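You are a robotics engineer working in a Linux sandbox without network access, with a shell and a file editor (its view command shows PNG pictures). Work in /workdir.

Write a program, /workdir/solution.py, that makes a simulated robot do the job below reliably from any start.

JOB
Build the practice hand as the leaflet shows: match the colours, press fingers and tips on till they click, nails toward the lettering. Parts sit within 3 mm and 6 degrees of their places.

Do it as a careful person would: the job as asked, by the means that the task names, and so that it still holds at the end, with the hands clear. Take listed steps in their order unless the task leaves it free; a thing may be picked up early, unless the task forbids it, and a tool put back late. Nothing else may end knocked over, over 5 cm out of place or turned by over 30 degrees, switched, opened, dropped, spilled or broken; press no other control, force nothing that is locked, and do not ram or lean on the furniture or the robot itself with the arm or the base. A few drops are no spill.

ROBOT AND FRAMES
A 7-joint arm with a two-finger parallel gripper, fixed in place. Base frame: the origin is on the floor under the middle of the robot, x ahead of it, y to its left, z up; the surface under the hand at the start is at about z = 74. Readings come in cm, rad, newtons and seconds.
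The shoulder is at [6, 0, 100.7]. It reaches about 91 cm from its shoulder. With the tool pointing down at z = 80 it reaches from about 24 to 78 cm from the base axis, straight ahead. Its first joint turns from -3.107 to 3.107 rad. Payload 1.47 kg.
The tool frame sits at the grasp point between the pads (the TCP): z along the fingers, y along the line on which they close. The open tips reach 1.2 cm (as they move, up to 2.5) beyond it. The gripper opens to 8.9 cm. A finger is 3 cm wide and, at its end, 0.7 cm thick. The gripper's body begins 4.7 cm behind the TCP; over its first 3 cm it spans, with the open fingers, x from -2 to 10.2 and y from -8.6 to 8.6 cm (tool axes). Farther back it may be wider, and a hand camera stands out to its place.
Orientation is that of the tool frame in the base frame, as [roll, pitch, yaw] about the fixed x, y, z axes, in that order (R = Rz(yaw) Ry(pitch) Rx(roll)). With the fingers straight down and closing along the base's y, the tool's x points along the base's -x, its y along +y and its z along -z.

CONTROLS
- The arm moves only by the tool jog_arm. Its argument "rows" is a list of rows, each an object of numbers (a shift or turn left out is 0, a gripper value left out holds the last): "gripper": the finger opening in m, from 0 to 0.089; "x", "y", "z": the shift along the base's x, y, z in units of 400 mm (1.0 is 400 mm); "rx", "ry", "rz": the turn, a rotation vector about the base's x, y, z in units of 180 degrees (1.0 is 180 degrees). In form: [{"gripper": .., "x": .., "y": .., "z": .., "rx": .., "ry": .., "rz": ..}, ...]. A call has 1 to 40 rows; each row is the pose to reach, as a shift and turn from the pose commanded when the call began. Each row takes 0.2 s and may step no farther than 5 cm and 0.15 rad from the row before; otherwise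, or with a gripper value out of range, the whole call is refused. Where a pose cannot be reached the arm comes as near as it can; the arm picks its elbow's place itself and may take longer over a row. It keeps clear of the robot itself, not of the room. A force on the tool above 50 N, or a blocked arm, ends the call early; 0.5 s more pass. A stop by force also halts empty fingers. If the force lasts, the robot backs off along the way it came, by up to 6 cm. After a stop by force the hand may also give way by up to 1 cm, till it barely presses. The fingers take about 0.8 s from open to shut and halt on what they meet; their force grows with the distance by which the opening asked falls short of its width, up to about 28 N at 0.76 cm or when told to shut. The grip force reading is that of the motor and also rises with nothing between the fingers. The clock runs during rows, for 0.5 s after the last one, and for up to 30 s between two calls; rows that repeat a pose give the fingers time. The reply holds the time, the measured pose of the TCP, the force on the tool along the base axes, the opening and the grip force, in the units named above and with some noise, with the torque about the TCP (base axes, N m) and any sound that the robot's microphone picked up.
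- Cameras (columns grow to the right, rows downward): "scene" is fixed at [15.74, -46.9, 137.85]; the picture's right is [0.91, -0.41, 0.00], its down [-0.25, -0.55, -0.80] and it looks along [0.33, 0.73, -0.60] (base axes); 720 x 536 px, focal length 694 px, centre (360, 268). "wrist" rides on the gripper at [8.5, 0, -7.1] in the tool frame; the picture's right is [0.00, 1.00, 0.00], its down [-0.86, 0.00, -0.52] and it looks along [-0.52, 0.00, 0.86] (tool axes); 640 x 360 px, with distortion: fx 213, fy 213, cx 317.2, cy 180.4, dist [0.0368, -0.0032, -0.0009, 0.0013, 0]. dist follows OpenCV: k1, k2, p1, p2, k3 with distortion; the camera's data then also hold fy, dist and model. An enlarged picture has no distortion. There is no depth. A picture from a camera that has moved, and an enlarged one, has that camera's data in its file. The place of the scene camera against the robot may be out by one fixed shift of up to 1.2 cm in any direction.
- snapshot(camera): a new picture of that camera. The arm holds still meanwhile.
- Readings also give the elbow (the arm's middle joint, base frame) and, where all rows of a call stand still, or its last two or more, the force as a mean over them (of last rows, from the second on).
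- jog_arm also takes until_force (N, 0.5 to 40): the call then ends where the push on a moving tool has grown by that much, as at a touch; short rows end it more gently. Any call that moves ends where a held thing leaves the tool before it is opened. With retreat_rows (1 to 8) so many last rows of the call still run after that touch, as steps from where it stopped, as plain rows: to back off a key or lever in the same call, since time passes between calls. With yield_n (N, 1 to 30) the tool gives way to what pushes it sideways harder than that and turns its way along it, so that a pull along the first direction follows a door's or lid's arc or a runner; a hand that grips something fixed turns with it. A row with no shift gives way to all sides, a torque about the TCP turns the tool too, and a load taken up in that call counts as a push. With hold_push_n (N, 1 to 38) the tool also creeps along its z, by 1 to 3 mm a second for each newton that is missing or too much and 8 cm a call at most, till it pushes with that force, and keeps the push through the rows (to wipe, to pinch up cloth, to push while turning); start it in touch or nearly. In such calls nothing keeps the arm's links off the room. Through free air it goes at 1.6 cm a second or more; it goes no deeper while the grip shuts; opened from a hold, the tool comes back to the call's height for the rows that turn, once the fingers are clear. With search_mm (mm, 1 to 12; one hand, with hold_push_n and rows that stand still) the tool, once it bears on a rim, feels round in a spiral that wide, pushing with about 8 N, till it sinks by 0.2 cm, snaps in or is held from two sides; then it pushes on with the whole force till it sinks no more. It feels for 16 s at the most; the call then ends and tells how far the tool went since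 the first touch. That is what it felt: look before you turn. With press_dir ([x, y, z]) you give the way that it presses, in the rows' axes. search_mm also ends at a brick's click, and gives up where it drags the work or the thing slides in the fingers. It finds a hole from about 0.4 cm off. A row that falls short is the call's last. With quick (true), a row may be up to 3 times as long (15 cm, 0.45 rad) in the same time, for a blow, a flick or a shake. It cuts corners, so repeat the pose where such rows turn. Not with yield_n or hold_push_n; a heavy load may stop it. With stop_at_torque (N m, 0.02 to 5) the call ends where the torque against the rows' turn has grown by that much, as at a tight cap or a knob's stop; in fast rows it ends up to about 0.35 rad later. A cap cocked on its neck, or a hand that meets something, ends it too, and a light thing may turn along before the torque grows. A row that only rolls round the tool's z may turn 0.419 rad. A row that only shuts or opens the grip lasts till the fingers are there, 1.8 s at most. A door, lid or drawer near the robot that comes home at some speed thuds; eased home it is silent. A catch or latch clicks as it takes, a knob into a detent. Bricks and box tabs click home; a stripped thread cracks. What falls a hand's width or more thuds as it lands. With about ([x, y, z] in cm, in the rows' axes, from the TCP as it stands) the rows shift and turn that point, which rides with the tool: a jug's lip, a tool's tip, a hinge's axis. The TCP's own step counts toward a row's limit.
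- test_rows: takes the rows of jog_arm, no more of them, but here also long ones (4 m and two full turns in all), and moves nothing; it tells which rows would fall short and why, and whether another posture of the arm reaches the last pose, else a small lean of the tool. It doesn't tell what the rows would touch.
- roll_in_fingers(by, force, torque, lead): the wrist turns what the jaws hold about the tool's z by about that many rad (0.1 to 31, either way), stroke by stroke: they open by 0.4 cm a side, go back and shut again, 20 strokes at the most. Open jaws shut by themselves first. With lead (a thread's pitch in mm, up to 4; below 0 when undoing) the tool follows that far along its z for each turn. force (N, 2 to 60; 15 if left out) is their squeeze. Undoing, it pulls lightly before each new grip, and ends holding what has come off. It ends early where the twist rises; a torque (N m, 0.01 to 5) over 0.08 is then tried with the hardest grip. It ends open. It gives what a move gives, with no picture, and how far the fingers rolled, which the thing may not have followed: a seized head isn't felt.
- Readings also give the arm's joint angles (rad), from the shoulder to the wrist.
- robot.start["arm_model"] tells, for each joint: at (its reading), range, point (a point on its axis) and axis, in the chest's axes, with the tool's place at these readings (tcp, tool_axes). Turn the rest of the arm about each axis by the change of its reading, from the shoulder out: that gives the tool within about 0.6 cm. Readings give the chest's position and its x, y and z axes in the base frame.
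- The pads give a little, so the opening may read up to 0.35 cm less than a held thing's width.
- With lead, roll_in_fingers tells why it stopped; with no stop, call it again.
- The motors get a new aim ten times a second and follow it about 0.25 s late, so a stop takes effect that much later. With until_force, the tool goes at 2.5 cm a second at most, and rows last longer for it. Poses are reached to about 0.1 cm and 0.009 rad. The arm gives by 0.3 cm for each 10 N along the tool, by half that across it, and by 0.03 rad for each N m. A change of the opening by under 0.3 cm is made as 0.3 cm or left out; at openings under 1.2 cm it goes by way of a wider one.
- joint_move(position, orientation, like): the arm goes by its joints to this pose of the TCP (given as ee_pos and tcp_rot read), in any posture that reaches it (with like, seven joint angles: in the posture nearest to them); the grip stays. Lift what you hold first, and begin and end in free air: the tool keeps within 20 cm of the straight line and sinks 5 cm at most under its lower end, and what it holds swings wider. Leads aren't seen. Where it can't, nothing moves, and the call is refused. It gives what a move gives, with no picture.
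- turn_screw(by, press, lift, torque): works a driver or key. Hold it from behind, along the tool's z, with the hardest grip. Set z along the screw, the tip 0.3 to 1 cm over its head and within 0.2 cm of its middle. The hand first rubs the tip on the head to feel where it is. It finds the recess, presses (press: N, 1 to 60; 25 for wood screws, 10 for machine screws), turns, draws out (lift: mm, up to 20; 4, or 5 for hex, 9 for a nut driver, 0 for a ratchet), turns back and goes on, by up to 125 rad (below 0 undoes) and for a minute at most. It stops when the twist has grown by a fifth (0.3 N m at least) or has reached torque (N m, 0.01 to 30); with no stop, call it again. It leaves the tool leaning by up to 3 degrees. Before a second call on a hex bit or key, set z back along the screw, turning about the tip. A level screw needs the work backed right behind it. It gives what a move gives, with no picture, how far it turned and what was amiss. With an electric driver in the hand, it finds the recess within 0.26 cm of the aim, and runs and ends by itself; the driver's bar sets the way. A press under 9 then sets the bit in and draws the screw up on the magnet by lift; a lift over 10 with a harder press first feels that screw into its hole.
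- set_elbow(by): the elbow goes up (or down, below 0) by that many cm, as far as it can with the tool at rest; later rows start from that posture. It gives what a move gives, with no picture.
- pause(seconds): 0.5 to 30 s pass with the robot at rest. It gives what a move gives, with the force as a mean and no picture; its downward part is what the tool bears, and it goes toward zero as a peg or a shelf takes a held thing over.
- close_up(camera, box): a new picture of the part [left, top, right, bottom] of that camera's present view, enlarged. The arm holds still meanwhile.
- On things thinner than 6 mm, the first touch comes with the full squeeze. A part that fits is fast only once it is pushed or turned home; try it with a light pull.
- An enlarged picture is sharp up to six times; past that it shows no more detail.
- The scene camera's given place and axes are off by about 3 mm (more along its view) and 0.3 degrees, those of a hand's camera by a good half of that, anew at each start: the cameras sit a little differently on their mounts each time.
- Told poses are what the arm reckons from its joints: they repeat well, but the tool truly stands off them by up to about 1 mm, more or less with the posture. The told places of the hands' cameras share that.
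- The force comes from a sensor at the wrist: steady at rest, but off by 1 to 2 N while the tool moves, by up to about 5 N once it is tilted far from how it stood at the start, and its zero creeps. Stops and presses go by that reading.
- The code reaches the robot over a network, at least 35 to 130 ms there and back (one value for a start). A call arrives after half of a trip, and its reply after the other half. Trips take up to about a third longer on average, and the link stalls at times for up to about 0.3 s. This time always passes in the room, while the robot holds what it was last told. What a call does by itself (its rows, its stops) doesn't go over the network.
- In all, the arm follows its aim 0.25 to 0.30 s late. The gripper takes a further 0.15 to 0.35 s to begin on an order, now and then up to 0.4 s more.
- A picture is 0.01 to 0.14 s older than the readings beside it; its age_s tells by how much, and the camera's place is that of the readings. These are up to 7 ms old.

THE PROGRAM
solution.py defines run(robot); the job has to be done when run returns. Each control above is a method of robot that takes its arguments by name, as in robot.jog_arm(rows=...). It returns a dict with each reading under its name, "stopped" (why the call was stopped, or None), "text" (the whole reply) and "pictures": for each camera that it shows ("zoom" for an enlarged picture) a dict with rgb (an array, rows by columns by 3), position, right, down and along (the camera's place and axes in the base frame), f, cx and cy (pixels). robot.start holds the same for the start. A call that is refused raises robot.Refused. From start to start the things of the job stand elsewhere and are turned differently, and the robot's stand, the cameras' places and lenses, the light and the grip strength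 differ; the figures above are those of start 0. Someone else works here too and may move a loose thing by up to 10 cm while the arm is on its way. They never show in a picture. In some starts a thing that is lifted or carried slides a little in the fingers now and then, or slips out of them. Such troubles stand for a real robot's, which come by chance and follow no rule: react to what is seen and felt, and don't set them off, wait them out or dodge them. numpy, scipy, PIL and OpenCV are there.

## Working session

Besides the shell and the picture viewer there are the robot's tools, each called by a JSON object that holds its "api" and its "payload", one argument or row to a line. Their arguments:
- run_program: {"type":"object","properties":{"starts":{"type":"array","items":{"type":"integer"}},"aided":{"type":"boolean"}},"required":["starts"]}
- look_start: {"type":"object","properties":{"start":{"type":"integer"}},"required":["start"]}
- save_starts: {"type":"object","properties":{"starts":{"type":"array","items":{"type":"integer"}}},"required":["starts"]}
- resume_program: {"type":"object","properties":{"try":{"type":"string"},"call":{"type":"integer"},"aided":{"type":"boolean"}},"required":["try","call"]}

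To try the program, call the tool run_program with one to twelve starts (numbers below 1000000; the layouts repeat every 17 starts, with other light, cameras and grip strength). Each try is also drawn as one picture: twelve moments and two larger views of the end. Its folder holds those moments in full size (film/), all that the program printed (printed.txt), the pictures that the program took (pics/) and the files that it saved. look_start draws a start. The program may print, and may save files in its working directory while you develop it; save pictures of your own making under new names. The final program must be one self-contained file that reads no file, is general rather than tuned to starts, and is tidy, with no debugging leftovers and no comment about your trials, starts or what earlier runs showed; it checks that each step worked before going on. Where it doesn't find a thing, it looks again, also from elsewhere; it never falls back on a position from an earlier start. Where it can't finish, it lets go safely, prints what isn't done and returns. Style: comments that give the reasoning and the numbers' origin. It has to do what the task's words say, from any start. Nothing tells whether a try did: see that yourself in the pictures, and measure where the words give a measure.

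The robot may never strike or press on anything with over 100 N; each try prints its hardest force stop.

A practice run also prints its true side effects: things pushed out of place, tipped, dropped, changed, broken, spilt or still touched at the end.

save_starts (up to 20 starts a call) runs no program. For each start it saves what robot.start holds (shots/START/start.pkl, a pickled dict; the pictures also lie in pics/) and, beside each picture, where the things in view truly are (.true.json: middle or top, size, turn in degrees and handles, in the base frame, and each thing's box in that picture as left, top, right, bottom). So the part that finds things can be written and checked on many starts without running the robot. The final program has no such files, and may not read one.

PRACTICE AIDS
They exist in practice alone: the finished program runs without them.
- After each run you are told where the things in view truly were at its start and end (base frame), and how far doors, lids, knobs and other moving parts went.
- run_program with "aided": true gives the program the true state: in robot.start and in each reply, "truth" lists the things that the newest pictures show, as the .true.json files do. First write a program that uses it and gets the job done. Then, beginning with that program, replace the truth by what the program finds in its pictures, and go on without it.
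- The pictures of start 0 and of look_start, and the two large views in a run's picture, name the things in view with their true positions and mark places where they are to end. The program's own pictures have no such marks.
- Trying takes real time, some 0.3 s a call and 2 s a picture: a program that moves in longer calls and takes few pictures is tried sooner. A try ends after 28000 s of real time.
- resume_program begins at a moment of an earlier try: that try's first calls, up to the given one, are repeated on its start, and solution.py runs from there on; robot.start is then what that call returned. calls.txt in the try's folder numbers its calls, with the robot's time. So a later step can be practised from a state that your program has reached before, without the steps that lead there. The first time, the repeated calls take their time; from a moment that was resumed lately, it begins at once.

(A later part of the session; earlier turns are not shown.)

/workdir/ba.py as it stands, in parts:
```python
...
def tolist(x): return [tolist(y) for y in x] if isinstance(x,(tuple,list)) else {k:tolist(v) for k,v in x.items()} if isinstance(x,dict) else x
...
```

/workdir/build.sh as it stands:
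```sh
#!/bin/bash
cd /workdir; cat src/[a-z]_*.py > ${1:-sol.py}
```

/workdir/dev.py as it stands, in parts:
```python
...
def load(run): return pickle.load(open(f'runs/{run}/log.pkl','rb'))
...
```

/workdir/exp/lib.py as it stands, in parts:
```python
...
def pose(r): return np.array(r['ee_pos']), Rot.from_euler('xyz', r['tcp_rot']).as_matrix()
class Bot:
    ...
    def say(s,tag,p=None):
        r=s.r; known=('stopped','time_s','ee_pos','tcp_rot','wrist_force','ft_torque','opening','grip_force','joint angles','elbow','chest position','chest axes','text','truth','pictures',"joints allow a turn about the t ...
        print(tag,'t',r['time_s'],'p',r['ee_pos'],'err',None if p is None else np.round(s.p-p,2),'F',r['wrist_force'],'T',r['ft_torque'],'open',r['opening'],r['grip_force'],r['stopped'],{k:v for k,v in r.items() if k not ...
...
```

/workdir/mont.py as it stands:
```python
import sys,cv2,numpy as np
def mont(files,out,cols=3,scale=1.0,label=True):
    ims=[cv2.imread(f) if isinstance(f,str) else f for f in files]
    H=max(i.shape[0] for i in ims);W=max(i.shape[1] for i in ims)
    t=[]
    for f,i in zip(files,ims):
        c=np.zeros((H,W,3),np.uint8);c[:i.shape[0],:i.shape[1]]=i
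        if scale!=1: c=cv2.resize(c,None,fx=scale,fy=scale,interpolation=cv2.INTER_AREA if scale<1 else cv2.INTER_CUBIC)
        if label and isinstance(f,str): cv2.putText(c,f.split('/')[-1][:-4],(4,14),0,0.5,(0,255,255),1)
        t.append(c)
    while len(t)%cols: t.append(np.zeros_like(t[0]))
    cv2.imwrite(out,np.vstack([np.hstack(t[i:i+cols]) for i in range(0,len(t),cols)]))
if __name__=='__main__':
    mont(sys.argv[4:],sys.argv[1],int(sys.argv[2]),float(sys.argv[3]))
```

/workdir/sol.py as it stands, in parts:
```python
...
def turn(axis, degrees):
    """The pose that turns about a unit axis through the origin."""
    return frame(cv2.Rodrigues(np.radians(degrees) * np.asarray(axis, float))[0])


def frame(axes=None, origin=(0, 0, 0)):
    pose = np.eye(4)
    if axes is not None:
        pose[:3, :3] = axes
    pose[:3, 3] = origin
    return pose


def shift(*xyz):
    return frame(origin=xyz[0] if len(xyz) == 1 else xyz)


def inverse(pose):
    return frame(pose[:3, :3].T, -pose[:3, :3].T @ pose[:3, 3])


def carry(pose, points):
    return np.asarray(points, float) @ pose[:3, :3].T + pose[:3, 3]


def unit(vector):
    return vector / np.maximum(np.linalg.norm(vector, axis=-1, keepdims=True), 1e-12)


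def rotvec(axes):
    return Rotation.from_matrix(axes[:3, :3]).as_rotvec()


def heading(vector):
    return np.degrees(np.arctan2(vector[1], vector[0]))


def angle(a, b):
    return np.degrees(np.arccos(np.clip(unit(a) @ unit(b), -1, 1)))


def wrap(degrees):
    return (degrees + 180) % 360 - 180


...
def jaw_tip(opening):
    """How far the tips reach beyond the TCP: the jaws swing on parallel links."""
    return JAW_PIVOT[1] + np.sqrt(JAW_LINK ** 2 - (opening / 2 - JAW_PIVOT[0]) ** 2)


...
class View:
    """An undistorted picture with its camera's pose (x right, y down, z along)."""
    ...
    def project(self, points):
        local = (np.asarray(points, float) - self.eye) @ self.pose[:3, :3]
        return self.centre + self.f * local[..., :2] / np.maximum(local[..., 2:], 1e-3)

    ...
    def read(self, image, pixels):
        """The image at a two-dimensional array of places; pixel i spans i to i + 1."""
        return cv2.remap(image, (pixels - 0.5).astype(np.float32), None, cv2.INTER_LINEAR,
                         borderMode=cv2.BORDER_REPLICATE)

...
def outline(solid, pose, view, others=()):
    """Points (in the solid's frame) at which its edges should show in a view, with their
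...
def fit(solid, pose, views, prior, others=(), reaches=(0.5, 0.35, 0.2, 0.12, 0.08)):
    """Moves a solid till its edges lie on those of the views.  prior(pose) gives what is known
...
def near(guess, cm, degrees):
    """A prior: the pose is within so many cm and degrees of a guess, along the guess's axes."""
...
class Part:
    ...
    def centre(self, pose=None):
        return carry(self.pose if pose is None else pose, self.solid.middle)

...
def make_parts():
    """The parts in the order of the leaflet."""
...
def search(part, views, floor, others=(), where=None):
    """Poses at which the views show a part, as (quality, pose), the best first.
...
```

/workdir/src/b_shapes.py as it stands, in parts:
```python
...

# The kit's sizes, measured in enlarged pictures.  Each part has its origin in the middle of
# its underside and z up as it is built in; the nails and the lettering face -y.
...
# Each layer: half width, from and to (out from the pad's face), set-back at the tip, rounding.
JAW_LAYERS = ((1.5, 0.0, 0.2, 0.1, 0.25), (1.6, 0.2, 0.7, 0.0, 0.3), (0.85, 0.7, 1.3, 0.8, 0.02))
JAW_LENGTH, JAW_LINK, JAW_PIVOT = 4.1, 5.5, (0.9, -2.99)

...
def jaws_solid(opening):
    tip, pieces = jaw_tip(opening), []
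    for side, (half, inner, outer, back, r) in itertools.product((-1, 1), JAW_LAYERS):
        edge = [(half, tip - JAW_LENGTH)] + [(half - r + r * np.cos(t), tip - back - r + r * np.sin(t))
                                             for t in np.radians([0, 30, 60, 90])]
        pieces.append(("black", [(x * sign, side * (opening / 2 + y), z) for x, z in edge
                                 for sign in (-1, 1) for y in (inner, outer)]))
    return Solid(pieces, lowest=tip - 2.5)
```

View /workdir/view/a.png

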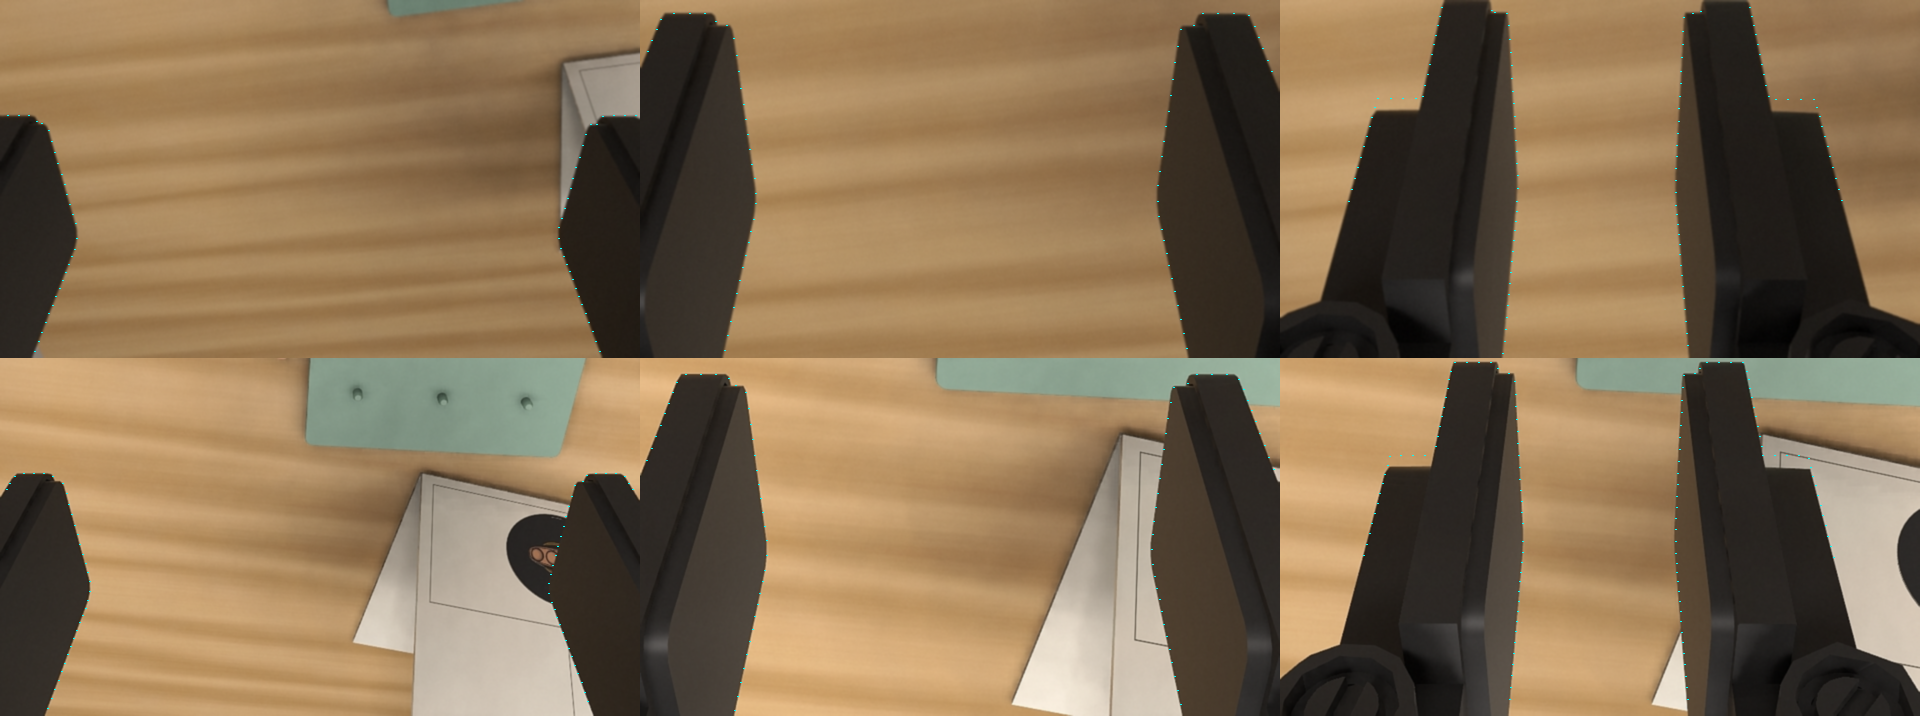

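```bash
cd /workdir; python3 - <<'E'
s=open('src/b_shapes.py').read()
s=s.replace("JAW_LAYERS = ((1.5, 0.0, 0.2, 0.1, 0.25), (1.6, 0.2, 0.7, 0.0, 0.3), (0.85, 0.7, 1.3, 0.8, 0.02))\nJAW_LENGTH, JAW_LINK, JAW_PIVOT = 4.1, 5.5, (0.9, -2.99)",
"JAW_LAYERS = ((1.465, 0.0, 0.2, 0.11, 0.28), (1.58, 0.2, 0.7, 0.0, 0.34), (0.8, 0.7, 1.35, 0.95, 0.02))\nJAW_LENGTH, JAW_LINK, JAW_PIVOT = 4.1, 5.45, (0.93, -2.95)")
s=s.replace('''pieces.append(("black", [(x''','''pieces.append(("black" if half > 1 else None, [(x''')
open('src/b_shapes.py','w').write(s)
E
cat > src/e_arm.py <<'E'


# ---------------------------------------------------------------- the arm's kinematics

class Chain:
    """The arm's joints, from robot.start["arm_model"]."""

    def __init__(self, start):
        model = start["arm_model"]
        chest = frame(np.array(start["chest axes"]).T, start["chest position"])
        self.zero = np.array(model["at"])
        self.low, self.high = np.array(model["range"]).T
        self.points = carry(chest, model["point"])
        self.axes = unit(np.array(model["axis"]) @ chest[:3, :3].T)
        self.tool = chest @ frame(Rotation.from_matrix(np.array(model["tool_axes"]).T).as_matrix(),
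                                  model["tcp"])
        self.shoulder = self.points[0]

    def forward(self, joints):
        """The tool's pose, and a point on each joint's axis and that axis."""
        axes, origin = np.eye(3), np.zeros(3)
        points, directions = np.empty((7, 3)), np.empty((7, 3))
        for i, change in enumerate(joints - self.zero):
            points[i], directions[i] = axes @ self.points[i] + origin, axes @ self.axes[i]
            axes = axes @ cv2.Rodrigues(change * self.axes[i])[0]
            origin = points[i] - axes @ self.points[i]
        return frame(axes, origin) @ self.tool, points, directions

    def solve(self, pose, joints, margin=0.06):
        """Joint angles for a pose, from a first guess on, or None.  The spare freedom goes to
        keeping the third joint near zero, which keeps the elbow up."""
        joints = np.array(joints, float)
        for attempt in range(40):
            tool, points, axes = self.forward(joints)
            # 30 cm weigh as much as a radian.
            error = np.append((pose[:3, 3] - tool[:3, 3]) / 30,
                              cv2.Rodrigues(pose[:3, :3] @ tool[:3, :3].T)[0])
            if attempt > 3 and np.abs(error).max() < 1e-3:
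                return joints
            slope = np.hstack([np.cross(axes, tool[:3, 3] - points) / 30, axes]).T
            back = slope.T @ np.linalg.inv(slope @ slope.T + 1e-3 * np.eye(6))
            wish = -joints * [0, 0, 0.5, 0, 0, 0, 0] * (attempt < 8)
            step = back @ (error - slope @ wish) + wish
            joints += step * min(1, 0.5 / (np.abs(step).max() + 1e-9))
            joints[[4, 6]] = np.radians(wrap(np.degrees(joints[[4, 6]])))
            joints[:6] = np.clip(joints, self.low + margin, self.high - margin)[:6]
        return None
E
./build.sh; cat > t6.py <<'E'
from dev import *
st=pickle.load(open('shots/0/start.pkl','rb')); C=Chain(st)
def tp(p,yaw,tilt): return shift(p)@turn(Z,yaw)@turn(Y,tilt)@np.diag([-1.,1,-1,1])
t0=time.time();n=0
for r in (30,40,50,60,70):
  for yaw in range(0,181,30):
    P=tp([6+r,0,77],yaw,-65) if 0 else tp([6+r,0,77],yaw+180,65)
    res=[]
    for seed in ([0,0.3,0,1.5,0,1.2,0],[0,0.3,0,1.5,2.5,0.5,0],[0,0.3,0,1.5,-2.5,0.5,0],[0,0.3,0,1.5,1.5,1,0],[0,0.3,0,1.5,-1.5,1,0],[0,0.3,0,1.5,0,-0.7,3]):
        q=C.solve(P,seed);n+=1
        if q is not None and not any(np.abs(q-x).max()<0.3 for x in res): res.append(q)
    for q in res:
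        _,pts,_=C.forward(q); print(r,yaw,np.round(P[:3,2],1),np.round(q,1),'wrist z %.1f'%(pts[4,2]-74),'elbow %.0f'%(pts[3,2]-74))
print((time.time()-t0)/n)
E
python3 t6.py
```

```text
30 30 [ 0.8  0.5 -0.4] [-0.5  0.2 -0.1  3.   2.   1.2  3.1] wrist z 20.3 elbow 55
30 30 [ 0.8  0.5 -0.4] [ 1.3 -0.4 -2.   3.   1.9  0.8  3. ] wrist z 20.2 elbow 52
30 30 [ 0.8  0.5 -0.4] [-0.7  1.  -0.1  2.9 -1.1 -1.5 -0.7] wrist z 8.0 elbow 39
30 60 [ 0.5  0.8 -0.4] [-0.   0.4 -0.6  2.7  1.4  1.4 -3. ] wrist z 20.3 elbow 53
30 60 [ 0.5  0.8 -0.4] [-0.5  0.3 -0.2  2.7  1.4  1.2 -3. ] wrist z 20.3 elbow 53
30 60 [ 0.5  0.8 -0.4] [ 1.4 -1.2 -2.3  2.3 -2.9 -0.5  0.8] wrist z 8.7 elbow 33
30 60 [ 0.5  0.8 -0.4] [-0.2  1.  -0.6  2.5 -1.6 -1.6 -0.3] wrist z 6.9 elbow 38
30 90 [ 0.   0.9 -0.4] [-0.4  0.5 -0.2  2.4  1.   1.4 -3. ] wrist z 20.2 elbow 51
30 90 [ 0.   0.9 -0.4] [-0.5  1.  -0.2  2.  -2.2 -1.3  0. ] wrist z 6.6 elbow 39
30 90 [ 0.   0.9 -0.4] [ 1.2 -1.2 -2.   2.5 -0.3  0.9 -2. ] wrist z 16.1 elbow 35
30 90 [ 0.   0.9 -0.4] [-0.2  1.1 -0.6  2.1 -2.  -1.6 -0.2] wrist z 6.6 elbow 37
30 120 [-0.5  0.8 -0.4] [-0.4  0.6 -0.1  2.1  0.6  1.5 -2.9] wrist z 20.2 elbow 48
30 120 [-0.5  0.8 -0.4] [ 0.1  0.7 -0.6  2.1  0.8  1.7 -3.1] wrist z 20.3 elbow 46
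30 120 [-0.5  0.8 -0.4] [-0.4  1.1 -0.   1.6 -2.6 -1.5  0.2] wrist z 6.7 elbow 35
30 120 [-0.5  0.8 -0.4] [ 1.6 -1.2 -2.   2.1 -0.3  1.4 -2.1] wrist z 16.9 elbow 34
30 150 [-0.8  0.5 -0.4] [-0.3  0.7  0.1  1.9  0.2  1.6 -3. ] wrist z 20.2 elbow 46
30 150 [-0.8  0.5 -0.4] [ 0.8  1.9 -1.6  1.7  1.1  2.6  2.3] wrist z 18.2 elbow 19
30 150 [-0.8  0.5 -0.4] [ 2.1 -1.  -2.2  1.9 -0.2  1.6 -2.5] wrist z 18.8 elbow 39
30 180 [-0.9  0.  -0.4] [-0.2  0.8  0.2  1.8 -0.1  1.7 -3.1] wrist z 20.3 elbow 44
30 180 [-0.9  0.  -0.4] [ 0.2  0.8 -0.2  1.8  0.1  1.7  3. ] wrist z 20.3 elbow 44
40 30 [ 0.8  0.5 -0.4] [ 1.3 -1.4 -2.2  2.9 -0.2 -0.6 -1.7] wrist z 14.3 elbow 28
40 30 [ 0.8  0.5 -0.4] [-0.3  0.3 -0.1  2.8  2.2  1.1 -3. ] wrist z 20.3 elbow 53
40 30 [ 0.8  0.5 -0.4] [ 0.2  0.3 -0.5  2.8  2.2  1.2 -2.9] wrist z 20.2 elbow 53
40 30 [ 0.8  0.5 -0.4] [-0.6  0.9  0.   2.7 -1.  -1.3 -0.4] wrist z 7.0 elbow 42
40 60 [ 0.5  0.8 -0.4] [-0.3  0.4 -0.2  2.5  1.5  1.2 -2.9] wrist z 20.1 elbow 51
40 60 [ 0.5  0.8 -0.4] [-0.3  1.  -0.4  2.2 -1.6 -1.4  0. ] wrist z 6.6 elbow 39
40 90 [ 0.   0.9 -0.4] [-0.4  0.6 -0.1  2.1  1.   1.4 -2.8] wrist z 19.9 elbow 48
40 90 [ 0.   0.9 -0.4] [-0.1  0.6 -0.4  2.1  1.1  1.5 -2.8] wrist z 20.0 elbow 47
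40 90 [ 0.   0.9 -0.4] [-0.5  1.1 -0.1  1.6 -2.2 -1.4  0.3] wrist z 6.9 elbow 35
40 90 [ 0.   0.9 -0.4] [ 1.5 -1.2 -2.   2.2 -0.1  0.9 -2. ] wrist z 16.0 elbow 34
40 90 [ 0.   0.9 -0.4] [-0.2  1.2 -0.4  1.6 -1.9 -1.6  0.2] wrist z 6.7 elbow 34
40 120 [-0.5  0.8 -0.4] [-0.4  0.8  0.   1.7  0.6  1.6 -2.8] wrist z 19.8 elbow 43
40 120 [-0.5  0.8 -0.4] [ 0.3  1.1 -0.9  1.7  1.1  2.  -3.1] wrist z 20.3 elbow 38
40 120 [-0.5  0.8 -0.4] [ 1.9 -1.3 -2.   1.8 -0.2  1.5 -2.1] wrist z 16.8 elbow 32
40 150 [-0.8  0.5 -0.4] [-0.3  1.   0.1  1.4  0.3  1.9 -2.9] wrist z 20.1 elbow 39
40 150 [-0.8  0.5 -0.4] [ 0.3  1.1 -0.7  1.3  0.7  2.1  3.1] wrist z 20.3 elbow 36
40 180 [-0.9  0.  -0.4] [-0.1  1.1  0.2  1.2 -0.1  2.  -3.1] wrist z 20.3 elbow 36
50 0 [ 0.9 -0.  -0.4] [-0.   0.9 -0.   2.5 -0.  -1.4  0. ] wrist z 6.6 elbow 42
50 30 [ 0.8  0.5 -0.4] [-0.1  0.4 -0.1  2.4  2.3  1.  -2.9] wrist z 20.1 elbow 51
50 30 [ 0.8  0.5 -0.4] [-0.7  0.5  0.4  2.4  2.2  0.8 -3. ] wrist z 20.3 elbow 51
50 30 [ 0.8  0.5 -0.4] [-0.4  0.9 -0.   2.4 -0.9 -1.2 -0.1] wrist z 6.6 elbow 41
50 60 [ 0.5  0.8 -0.4] [-0.4  0.6 -0.   2.2  1.5  1.1 -2.7] wrist z 19.7 elbow 48
50 60 [ 0.5  0.8 -0.4] [-0.5  1.  -0.   1.8 -1.7 -1.2  0.3] wrist z 7.0 elbow 37
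50 60 [ 0.5  0.8 -0.4] [-0.2  1.1 -0.4  1.8 -1.5 -1.4  0.3] wrist z 6.9 elbow 36
50 90 [ 0.   0.9 -0.4] [-0.4  0.8  0.   1.8  1.   1.4 -2.6] wrist z 19.3 elbow 43
50 90 [ 0.   0.9 -0.4] [-0.1  0.8 -0.4  1.7  1.2  1.6 -2.7] wrist z 19.6 elbow 43
50 90 [ 0.   0.9 -0.4] [-0.4  1.4 -0.1  0.9 -2.1 -1.6  0.7] wrist z 8.3 elbow 25
50 90 [ 0.   0.9 -0.4] [ 1.9 -1.2 -2.1  1.8  0.1  1.  -2.1] wrist z 16.6 elbow 35
50 120 [-0.5  0.8 -0.4] [-0.4  1.1  0.1  1.2  0.6  1.8 -2.6] wrist z 19.2 elbow 36
50 120 [-0.5  0.8 -0.4] [-0.   1.2 -0.5  1.1  1.   2.  -2.7] wrist z 19.8 elbow 34
60 0 [ 0.9 -0.  -0.4] [-0.   0.9 -0.   2.2 -0.  -1.1  0. ] wrist z 6.6 elbow 41
60 30 [ 0.8  0.5 -0.4] [-0.5  0.6  0.3  2.1  2.2  0.7 -2.9] wrist z 20.1 elbow 47
60 30 [ 0.8  0.5 -0.4] [-0.1  0.6 -0.1  2.1  2.2  0.9 -2.7] wrist z 19.8 elbow 48
60 30 [ 0.8  0.5 -0.4] [-1.2  1.3  1.2  1.8  2.6  0.   2.2] wrist z 17.7 elbow 32
60 30 [ 0.8  0.5 -0.4] [-0.4  1.   0.   2.  -0.9 -1.   0.2] wrist z 6.6 elbow 39
60 60 [ 0.5  0.8 -0.4] [-0.4  0.8  0.1  1.8  1.4  1.  -2.5] wrist z 19.1 elbow 44
60 60 [ 0.5  0.8 -0.4] [-0.5  1.3  0.1  1.2 -1.9 -1.1  0.8] wrist z 8.5 elbow 30
60 60 [ 0.5  0.8 -0.4] [-0.3  1.3 -0.3  1.2 -1.5 -1.4  0.7] wrist z 8.3 elbow 29
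60 90 [ 0.   0.9 -0.4] [-0.4  1.1  0.1  1.3  1.   1.5 -2.4] wrist z 18.4 elbow 36
60 90 [ 0.   0.9 -0.4] [-0.1  1.1 -0.3  1.2  1.3  1.7 -2.4] wrist z 18.7 elbow 36
60 90 [ 0.   0.9 -0.4] [-0.6  1.1  0.4  1.3  0.7  1.3 -2.3] wrist z 17.8 elbow 36
70 0 [ 0.9 -0.  -0.4] [-0.   1.   0.   1.8 -0.  -0.9 -0. ] wrist z 6.6 elbow 37
70 0 [ 0.9 -0.  -0.4] [ 0.3  1.1 -0.3  1.8 -0.1 -0.9  0.4] wrist z 7.0 elbow 37
70 30 [ 0.8  0.5 -0.4] [-1.   1.4  1.1  1.8 -0.2 -0.3 -1.3] wrist z 11.5 elbow 28
70 30 [ 0.8  0.5 -0.4] [-0.   0.8 -0.1  1.7  2.2  0.8 -2.5] wrist z 19.1 elbow 43
70 30 [ 0.8  0.5 -0.4] [-0.9  1.5  1.1  1.3 -2.9 -0.2  1.5] wrist z 12.9 elbow 26
70 30 [ 0.8  0.5 -0.4] [-0.3  1.2  0.   1.5 -1.1 -0.8  0.5] wrist z 7.4 elbow 34
70 60 [ 0.5  0.8 -0.4] [-0.4  1.   0.3  1.4  1.2  0.9 -2.3] wrist z 17.8 elbow 37
70 60 [ 0.5  0.8 -0.4] [-0.1  1.  -0.2  1.4  1.6  1.2 -2.3] wrist z 18.0 elbow 37
70 60 [ 0.5  0.8 -0.4] [-1.   1.7  1.3  1.4 -0.5  0.6 -1.4] wrist z 12.2 elbow 22
0.0035455669675554546
```

```bash
cd /workdir; cat > src/f_robot.py <<'E'


# ---------------------------------------------------------------- the robot

DOWN = np.diag([-1.0, 1, -1, 1])


def tool_pose(tcp, yaw, tilt=0.0):
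    """Fingers down, the camera on the side away from the heading yaw; a tilt swings the
    fingers toward the camera's side, which lifts the camera."""
    return shift(tcp) @ turn(Z, yaw) @ turn(Y, tilt) @ DOWN


def camera_pose(picture):
    axes = np.array([picture["right"], picture["down"], picture["along"]]).T
    return frame(Rotation.from_matrix(axes).as_matrix(), picture["position"])


class Arm:
    """The controls, with poses as matrices."""

    def __init__(self, robot):
        self.robot, self.chain = robot, Chain(robot.start)
        self.note(robot.start)
        self.lenses = robot.start["pictures"]
        self.told_mount = inverse(self.tool) @ camera_pose(self.lenses["wrist"])
        self.mount_error = np.eye(4)

    def note(self, reply):
        self.reply = reply
        self.tool = frame(Rotation.from_euler("xyz", reply["tcp_rot"]).as_matrix(), reply["ee_pos"])
        self.joints, self.opening = np.array(reply["joint angles"]), reply["opening"]
        self.force = np.array(reply["wrist_force"])
        return reply

    def jog(self, goal=None, opening=None, step=4.0, rest=0, **options):
        """A straight move in rows of so many cm, then so many rows at rest."""
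        goal = self.tool if goal is None else goal
        move = np.append(goal[:3, 3] - self.tool[:3, 3], rotvec(goal @ inverse(self.tool)))
        count = int(np.clip(np.ceil(max(np.linalg.norm(move[:3]) / step,
                                        np.linalg.norm(move[3:]) / 0.14)), 1, 40 - rest))
        rows = [dict(zip(("x", "y", "z", "rx", "ry", "rz"),
                         map(float, min(i / count, 1) * move / np.repeat([40, np.pi], 3))))
                for i in range(1, count + rest + 1)]
        if opening is not None:
            rows = [dict(row, gripper=float(np.clip(opening / 100, 0, 0.089))) for row in rows]
        return self.note(self.robot.jog_arm(rows=rows, **options))

    def still(self, count, opening=None, **options):
        """Rows that keep the pose."""
        row = dict(z=0.0) if opening is None else dict(gripper=float(np.clip(opening / 100, 0, 0.089)))
        return self.note(self.robot.jog_arm(rows=[row] * count, **options))

    def swing(self, goal, joints):
        return self.note(self.robot.joint_move(
            position=goal[:3, 3].tolist(), like=list(map(float, joints)),
            orientation=Rotation.from_matrix(goal[:3, :3]).as_euler("xyz").tolist()))

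    def camera(self, tool=None):
        return (self.tool if tool is None else tool) @ self.told_mount @ self.mount_error

    def view(self, point, radius, camera="wrist"):
        """An enlarged picture that shows a ball about a point."""
        lens = self.lenses[camera]
        local = carry(inverse(self.camera() if camera == "wrist" else camera_pose(lens)), point)
        flat = local[:2] / max(local[2], 1.0)
        k1, k2 = lens.get("dist", (0, 0))[:2]
        middle = [lens["cx"], lens["cy"]] + lens["f"] * flat * (1 + k1 * (flat @ flat))
        size = np.array(lens["rgb"].shape[1::-1])
        wanted = lens["f"] * radius / max(local[2], 1.0) * np.sqrt(1 + flat @ flat)
        half = size * np.clip(wanted / size[1], 1 / 12, 1 / 2)     # sharp up to six times
        middle = np.clip(middle, half, size - half)
        picture = self.robot.close_up(
            camera=camera, box=np.append(middle - half, middle + half).tolist())["pictures"]["zoom"]
        return View(picture, camera_pose(picture) @ (self.mount_error if camera == "wrist" else np.eye(4)))

    def jaws(self):
        return jaws_solid(self.opening), self.tool

    def calibrate(self):
        """Finds how the hand's camera sits on its mount, from the jaws that it sees."""
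        self.still(1, 4.0)
        view = self.view(carry(self.tool, [0, 0, 1.8]), 1.9)
        # The mount is told to 0.2 degrees, but only to 2 or 3 mm.
        seen, quality = fit(*self.jaws(), [view], near(self.tool, 0.3, 0.05),
                            reaches=(0.5, 0.4, 0.3, 0.2, 0.1, 0.05, 0.04))
        if quality > 0.7:
            self.mount_error = self.mount_error @ inverse(view.pose) @ self.tool @ inverse(seen) @ view.pose
        return quality > 0.7
E
./build.sh; python3 - <<'E'
import json,glob
for s in (0,):
    f=glob.glob(f'/workdir/shots/{s}/pics/*scene*.true.json')[0]; d=json.load(open(f))
    d=d if isinstance(d,list) else d.get('things',d)
    for t in d: print({k:v for k,v in t.items() if k!='box'})
E
```

```text
{'name': 'hand base', 'centre': [44.6, 25.9, 76.7], 'size': [15.5, 12.4, 5.4], 'yaw': -130.0, 'tilt': 0, 'foot_top_z': [74.0, 79.4]}
{'name': 'wrist ring', 'centre': [55.6, 42.6, 75.5], 'size': [5.8, 4.4, 1.4], 'yaw': 13.0, 'tilt': 0, 'foot_top_z': [74.8, 76.2]}
{'name': 'plastic palm', 'centre': [54.2, 54.1, 79.8], 'size': [11.8, 3.6, 10.1], 'yaw': -83.0, 'tilt': 0, 'foot_top_z': [74.8, 84.9]}
{'name': 'plastic thumb', 'centre': [52.5, 1.3, 75.8], 'size': [2.2, 2.2, 3.3], 'yaw': -45.0, 'tilt': 94, 'foot_top_z': [74.4, 77.2]}
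{'name': 'red nailed fingertip', 'centre': [48.2, -0.4, 75.7], 'size': [2.0, 2.1, 3.6], 'yaw': 47.0, 'tilt': 93, 'foot_top_z': [74.4, 77.1]}
{'name': 'orange pegged finger', 'centre': [39.0, 1.1, 75.7], 'size': [1.9, 1.9, 5.3], 'yaw': 152.0, 'tilt': 91, 'foot_top_z': [74.7, 76.8]}
{'name': 'orange nailed fingertip', 'centre': [49.1, -5.4, 75.6], 'size': [1.8, 1.9, 3.6], 'yaw': -12.0, 'tilt': 92, 'foot_top_z': [74.4, 76.8]}
{'name': 'green pegged finger', 'centre': [54.8, 7.4, 75.7], 'size': [1.9, 1.9, 6.5], 'yaw': -150.0, 'tilt': 91, 'foot_top_z': [74.4, 77.0]}
{'name': 'green nailed fingertip', 'centre': [50.5, -11.1, 74.9], 'size': [1.8, 1.9, 3.6], 'yaw': 48.0, 'tilt': 92, 'foot_top_z': [73.6, 76.1]}
{'name': 'blue pegged finger', 'centre': [55.8, -3.0, 77.7], 'size': [1.9, 1.9, 5.8], 'yaw': -90.0, 'tilt': 0, 'foot_top_z': [74.8, 80.6]}
{'name': 'blue nailed fingertip', 'centre': [42.8, 11.9, 75.6], 'size': [1.8, 1.9, 3.6], 'yaw': 88.0, 'tilt': 92, 'foot_top_z': [74.4, 76.8]}
{'name': 'purple pegged finger', 'centre': [50.8, 6.0, 76.7], 'size': [1.8, 1.8, 3.9], 'yaw': -90.0, 'tilt': 0, 'foot_top_z': [74.8, 78.7]}
{'name': 'purple nailed fingertip', 'centre': [55.1, -13.2, 74.7], 'size': [1.6, 1.7, 3.6], 'yaw': 38.0, 'tilt': 92, 'foot_top_z': [73.7, 75.8]}
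{'name': 'parts board', 'centre': [48.0, 47.5, 75.2], 'size': [18.0, 20.0, 2.4], 'yaw': -90.0, 'tilt': 0, 'foot_top_z': [74.0, 76.4]}
```

View /workdir/start0/pics/000_scene.png

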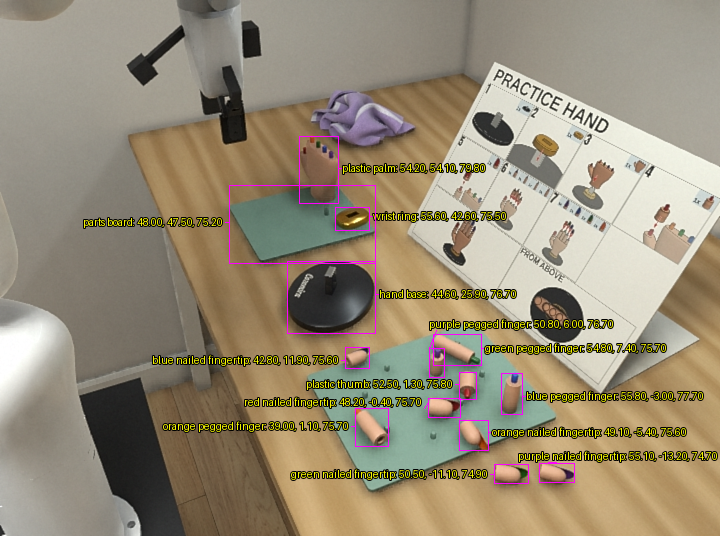

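```bash
cd /workdir; cat > exp/lib2.py <<'E'

import pickle,os
NAMES=lambda p:{'base':'hand base','ring':'wrist ring','palm':'plastic palm'}.get(p.kind) or ('plastic thumb' if p.name=='red finger' else p.colour+(' pegged finger' if p.kind=='finger' else ' nailed fingertip'))
KNOWN=('stopped','time_s','ee_pos','tcp_rot','wrist_force','ft_torque','opening','grip_force','joint angles','elbow','chest position','chest axes','text','truth','pictures',"joints allow a turn about the tool's z of")
class Lab(Arm):
    def __init__(s,robot):
        s.truth={}; s.log=[]
        if 'arm_model' not in robot.start or 'wrist' not in robot.start.get('pictures',{}):
            st=pickle.load(open('/workdir/shots/%d/start.pkl'%START,'rb')); robot.start.setdefault('arm_model',st['arm_model']); robot.start['pictures']=robot.snapshot(camera='wrist')['pictures']
        super().__init__(robot); s.parts={p.name:p for p in make_parts()}
    def note(s,r):
        for t in r.get('truth',[]): s.truth[t['name']]=t
        return super().note(r)
    def say(s,tag):
        r=s.reply; print(tag,'t',r['time_s'],'p',r['ee_pos'],'F',r['wrist_force'],'T',r['ft_torque'],'open',r['opening'],r['grip_force'],r['stopped'],{k:v for k,v in r.items() if k not in KNOWN})
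    def tell(s,*names):
        s.note(s.robot.snapshot(camera='scene'))
        for n in names: t=s.truth[NAMES(s.parts[n])]; print('   truth',n,t['centre'],t['yaw'],t['tilt'],t['foot_top_z'])
    def ik(s,P):
        b=heading(P[:3,3]-s.chain.shoulder); best=None
        for seed in (s.joints,[np.radians(b),0.4,0,1.5,0,1.1,0],[np.radians(b),0.4,0,1.5,1.2,1.1,0],[np.radians(b),0.4,0,1.5,-1.2,1.1,0]):
            q=s.chain.solve(P,seed)
            if q is not None and abs(q[6])<3.0 and q[5]>0 and abs(q[2])<1: return q
    def goto(s,P):
        q=s.ik(P); t=s.reply['time_s']; s.swing(P,q); print('   swing %.1fs'%(s.reply['time_s']-t),np.round(q,2),np.round(s.joints-q,2),np.round(s.tool[:3,3]-P[:3,3],2))
    def see(s,point,radius,camera='wrist',tag=''):
        v=s.view(point,radius,camera); s.log.append(dict(tag=tag,rgb=v.rgb.astype(np.uint8),pose=v.pose,f=v.f,c=v.centre,tool=s.tool,opening=s.opening)); return v
    def pic(s,v,things,name,others=()):
        im=np.clip(v.rgb[:,:,::-1],0,255).astype(np.uint8).copy()
        for i,(so,T) in enumerate(things):
            try: P,n,c=outline(so,T,v,[t for j,t in enumerate(things) if j!=i]+list(others))
            except Exception: continue
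            for p in v.project(carry(T,P)): im[int(p[1]),int(p[0]):int(p[0])+2]=(255,255,0)
        cv2.imwrite(name+'.png',im)
    def locate(s,name,floor,h=12,yaws=(150,210)):
        p=s.parts[name]; c=np.array(s.truth[NAMES(p)]['centre']); b=heading(c-s.chain.shoulder); vs=[]
        for y in yaws:
            P=tool_pose(c+h*Z,b+y); P=shift(-unit((c-s.chain.shoulder)*[1,1,0])*3)@P
            s.goto(P); vs.append(s.see(c,p.solid.radius*1.15+0.3,tag=name))
        r=search(p,vs,floor,where=lambda x:np.linalg.norm(x-c)<2); p.pose=r[0][1]
        print(name,'q %.2f'%r[0][0],np.round(p.centre()-c,2),np.round(p.pose[:3,3],2),'yaw %.1f tilt %.1f'%(heading(p.pose[:3,0]),angle(p.pose[:3,2],Z))); return p
    def save(s): pickle.dump(s.log,open('log.pkl','wb'))
E
cat > exp/e4.py <<'E'
START=0
def run(robot):
    a=Lab(robot); print(a.calibrate(),np.round(a.mount_error[:3,3],2),np.round(np.degrees(rotvec(a.mount_error)),2))
    base=a.locate('base',74,h=16); 
    if abs(wrap(heading(base.pose[:3,0])+130))>90: base.pose=base.pose@turn(Z,180)
    for name,grip,w,seat in (('ring',0.3,4.4,1.5),('palm',6.0,2.9,2.9)):
        p=a.locate(name,74.8,h=14)
        G=p.pose@tool_pose([0,0,grip+jaw_tip(w)],0); G=tool_pose(G[:3,3],heading(G[:3,1])-90)
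        if a.ik(G) is None or abs(a.ik(G)[6])>1.8: G=G@turn(Z,180)
        a.goto(shift(6*Z)@G); a.still(1,w+1.5); a.jog(G,until_force=5); a.say('down')
        a.still(1,0); a.say('shut'); held=inverse(a.tool)@p.pose
        a.jog(shift(8*Z)@G); a.say('up')
        v=a.see(carry(a.tool@held,[0,0,1 if name=='ring' else 5]),4,tag='held')
        P,q=fit(p.solid,a.tool@held,[v],near(a.tool@held,0.2,3),[a.jaws()]); d=inverse(a.tool@held)@P; print('held q %.2f'%q,np.round(d[:3,3],2),np.round(np.degrees(rotvec(d)),1)); a.pic(v,[(p.solid,P),a.jaws()],name+'_held')
        goal=base.pose@shift(0,0,seat)
        if name=='ring' and abs(a.ik(goal@inverse(held))[6])>1.8: goal=goal@turn(Z,180)
        T=goal@inverse(held); T0=shift((5.4-seat+0.4)*Z)@T
        a.goto(shift(3*Z)@T0); a.jog(T0); a.jog(T0); a.say('above')
        v=a.see(carry(base.pose,[0,0,5]),4,tag='above'); a.pic(v,[(p.solid,a.tool@held),(base.solid,base.pose)],name+'_above')
        a.jog(shift(-0.5*Z)@T,step=0.5,until_force=6); a.say('slide'); print('  short',np.round(a.tool[:3,3]-T[:3,3],2)); print(a.reply['text'])
        a.still(5,hold_push_n=12); a.say('push'); print('  short',np.round(a.tool[:3,3]-T[:3,3],2)); print(a.reply['text'])
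        a.still(1,w+1.5); a.jog(shift(8*Z)@a.tool); a.tell(name,'base')
    a.save()
E
cat sol.py exp/lib2.py exp/e4.py > solution.py
```

```text
(no output)
```

{"api": "run_program", "payload": {
  "starts": [0],
  "aided": true
}}

```text
start 0: the program crashed; ended at 31 s after 25 calls; force stops 0; side effects: none; picture: runs/008_start0/film.png
truly, at the start (base frame, cm): hand base middle [44.6, 25.9, 76.7], turned -130.0 degrees; wrist ring middle [55.6, 42.6, 75.5], turned 13.0 degrees; plastic palm middle [54.2, 54.1, 79.8], turned -83.0 degrees; plastic thumb middle [52.5, 1.3, 75.8], turned -45.0 degrees; red nailed fingertip middle [48.2, -0.4, 75.7], turned 47.0 degrees; orange pegged finger middle [39.0, 1.1, 75.7], turned 152.0 degrees; orange nailed fingertip middle [49.1, -5.4, 75.6], turned -12.0 degrees; green pegged finger middle [54.8, 7.4, 75.7], turned -150.0 degrees; green nailed fingertip middle [50.5, -11.1, 74.9], turned 48.0 degrees; blue pegged finger middle [55.8, -3.0, 77.7], turned -90.0 degrees; blue nailed fingertip middle [42.8, 11.9, 75.6], turned 88.0 degrees; purple pegged finger middle [50.8, 6.0, 76.7], turned -90.0 degrees; purple nailed fingertip middle [55.1, -13.2, 74.7], turned 38.0 degrees; parts board middle [48.0, 47.5, 75.2], turned -90.0 degrees
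truly, at the end (base frame, cm): hand base middle [44.6, 25.9, 76.7], turned -130.0 degrees; wrist ring middle [55.6, 42.6, 75.5], turned 13.0 degrees; plastic palm middle [54.2, 54.6, 79.9], turned -84.0 degrees; plastic thumb middle [52.5, 1.3, 75.8], turned -45.0 degrees; red nailed fingertip middle [48.2, -0.4, 75.7], turned 47.0 degrees; orange pegged finger middle [39.0, 1.1, 75.7], turned 152.0 degrees; orange nailed fingertip middle [49.1, -5.4, 75.6], turned -12.0 degrees; green pegged finger middle [54.8, 7.4, 75.7], turned -150.0 degrees; green nailed fingertip middle [50.5, -11.1, 74.9], turned 48.0 degrees; blue pegged finger middle [55.8, -3.0, 77.7], turned -90.0 degrees; blue nailed fingertip middle [42.8, 11.9, 75.6], turned 88.0 degrees; purple pegged finger middle [50.8, 6.0, 76.7], turned -90.0 degrees; purple nailed fingertip middle [55.1, -13.2, 74.7], turned 38.0 degrees; parts board middle [48.0, 47.5, 75.2], turned -90.0 degrees; parts board middle [48.0, 3.0, 74.8], turned -90.0 degrees; practice hand leaflet middle [74.7, 16.5, 87.3], turned -83.0 degrees
 {}
slide t 26.4 p [44.69, 25.62, 81.83] F [-0.5, -0.3, 1.2] T [-0.02, -0.01, 0.0] open 0.0 22.7 stopped in row 10: the force on the tool changed by as much as was asked; the commanded pose now lies on the row's line, as far along as the tool got {'stopped in row 10': "the force on the tool changed by as much as was asked; the commanded pose now lies on the row's line, as far along as the tool got"}
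  short [-0.01 -0.02  0.7 ]
time_s: 26.4
ee_pos: [44.69, 25.62, 81.83]
tcp_rot: [-3.129, -0.029, 0.86]
wrist_force: [-0.5, -0.3, 1.2]
ft_torque: [-0.02, -0.01, 0.0]
opening: 0.0
grip_force: 22.7
joint angles: [0.567, 0.197, 0.012, 2.276, 0.03, 0.642, -0.305]
elbow: [15.2, 5.9, 128.41]
joints allow a turn about the tool's z of: [3.491, -2.793]
chest position: [-0.02, 0.0, 100.7]
chest axes: [[1.0, 0.0, 0.0], [0.0, 1.0, 0.0], [0.0, 0.0, 1.0]]
stopped in row 10: the force on the tool changed by as much as was asked; the commanded pose now lies on the row's line, as far along as the tool got
push t 28.0 p [44.7, 25.63, 81.83] F [-4.9, -3.2, 12.4] T [-0.14, 0.21, 0.0] open 0.0 21.5 None {'mean force': [-4.28, -2.77, 10.93]}
  short [ 0.   -0.01  0.7 ]
time_s: 28.0
ee_pos: [44.7, 25.63, 81.83]
tcp_rot: [-3.129, -0.029, 0.86]
wrist_force: [-4.9, -3.2, 12.4]
mean force: [-4.28, -2.77, 10.93]
ft_torque: [-0.14, 0.21, 0.0]
opening: 0.0
grip_force: 21.5
joint angles: [0.567, 0.199, 0.012, 2.274, 0.03, 0.644, -0.305]
elbow: [15.2, 5.9, 128.41]
joints allow a turn about the tool's z of: [3.491, -3.491]
chest position: [-0.05, -0.02, 100.7]
chest axes: [[1.0, 0.0, 0.0003], [0.0, 1.0, 0.0002], [-0.0003, -0.0002, 1.0]]
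Traceback (most recent call last):
  File "solution.py", line 809, in run
    a.still(1,w+1.5); a.jog(shift(8*Z)@a.tool); a.tell(name,'base')
                                                ~~~~~~^^^^^^^^^^^^^
  File "solution.py", line 762, in tell
    s.note(s.robot.snapshot(camera='scene'))
    ~~~~~~^^^^^^^^^^^^^^^^^^^^^^^^^^^^^^^^^^
  File "solution.py", line 758, in note
    return super().note(r)
           ~~~~~~~~~~~~^^^
  File "solution.py", line 687, in note
    self.tool = frame(Rotation.from_euler("xyz", reply["tcp_rot"]).as_matrix(), reply["ee_pos"])
                                                 ~~~~~^^^^^^^^^^^
KeyError: 'tcp_rot'
```

```bash
cd /workdir; head -20 runs/008_start0/printed.txt | cut -c1-260; cat runs/008_start0/calls.txt | tr '\n' ';'
```

```text
True [ 0.1   0.11 -0.13] [ 0.   -0.01  0.01]
   swing 4.1s [ 0.66 -0.07 -0.07  2.24 -0.01  0.97  0.53] [ 0.  0. -0. -0.  0.  0. -0.] [0.04 0.02 0.02]
   swing 2.0s [ 0.63 -0.07 -0.04  2.24 -0.    0.97 -0.52] [ 0.04  0.   -0.04 -0.   -0.01  0.   -0.  ] [ 0.02  0.01 -0.01]
base q 0.77 [ 0.1  -0.18 -0.05] [44.7  25.71 73.95] yaw 49.1 tilt 0.4
   swing 2.2s [ 0.73  0.59 -0.03  1.44  0.02  1.12  0.51] [ 0.01  0.   -0.01  0.    0.01  0.   -0.01] [ 0.02 -0.02 -0.04]
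   swing 2.0s [ 0.65  0.59  0.07  1.44 -0.05  1.12 -0.5 ] [-0.02  0.    0.02 -0.   -0.01  0.    0.  ] [-0.   -0.01 -0.01]
ring q 0.83 [ 0.04 -0.19 -0.11] [55.62 42.39 74.69] yaw -168.2 tilt 2.2
   swing 2.2s [ 0.75  0.77 -0.06  1.32  0.05  1.06  0.48] [ 0.02  0.   -0.02 -0.    0.02  0.   -0.01] [ 0.    0.01 -0.07]
down t 17.4 p [55.75, 42.45, 80.29] F [0.3, 0.3, 0.2] T [-0.04, 0.04, 0.0] open 5.83 0.1 stopped in row 2: the force on the tool changed by as much as was asked; the commanded pose now lies on the row's line, as far along as the tool got {'stopped in row 2': "
shut t 19.0 p [55.72, 42.43, 80.37] F [0.2, 0.1, 0.3] T [0.0, 0.02, 0.0] open 0.0 22.8 None {'mean force': [0.11, 0.07, 0.3]}
up t 20.1 p [55.62, 42.44, 85.34] F [0.2, 0.3, 0.4] T [-0.04, 0.03, -0.01] open 0.0 23.0 None {}
held q 0.17 [ 0.09 -0.02  0.05] [ 0.5  0.7 -0.6]
   swing 1.9s [ 0.57  0.07  0.    2.22  0.03  0.82 -0.31] [-0. -0.  0.  0. -0. -0.  0.] [-0.01 -0.07  0.03]
above t 23.7 p [44.71, 25.66, 85.5] F [0.1, 0.0, 0.3] T [-0.01, 0.02, 0.0] open 0.0 22.6 None {}
slide t 26.4 p [44.69, 25.62, 81.83] F [-0.5, -0.3, 1.2] T [-0.02, -0.01, 0.0] open 0.0 22.7 stopped in row 10: the force on the tool changed by as much as was asked; the commanded pose now lies on the row's line, as far along as the tool got {'stopped in row 
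  short [-0.01 -0.02  0.7 ]
time_s: 26.4
ee_pos: [44.69, 25.62, 81.83]
tcp_rot: [-3.129, -0.029, 0.86]
wrist_force: [-0.5, -0.3, 1.2]
1 1.4 s jog_arm;2 1.5 s close_up;3 5.5 s joint_move;4 5.5 s close_up;5 7.5 s joint_move;6 7.6 s close_up;7 9.7 s joint_move;8 9.8 s close_up;9 11.7 s joint_move;10 11.8 s close_up;11 13.9 s joint_move;12 15.1 s jog_arm;13 17.4 s jog_arm;14 19.0 s jog_arm;15 20.1 s jog_arm;16 20.1 s close_up;17 22.0 s joint_move;18 22.9 s jog_arm;19 23.7 s jog_arm;20 23.8 s close_up;21 26.4 s jog_arm;22 28.0 s jog_arm;23 30.1 s jog_arm;24 31.1 s jog_arm;25 31.2 s snapshot;
```

View /workdir/runs/008_start0/film.png

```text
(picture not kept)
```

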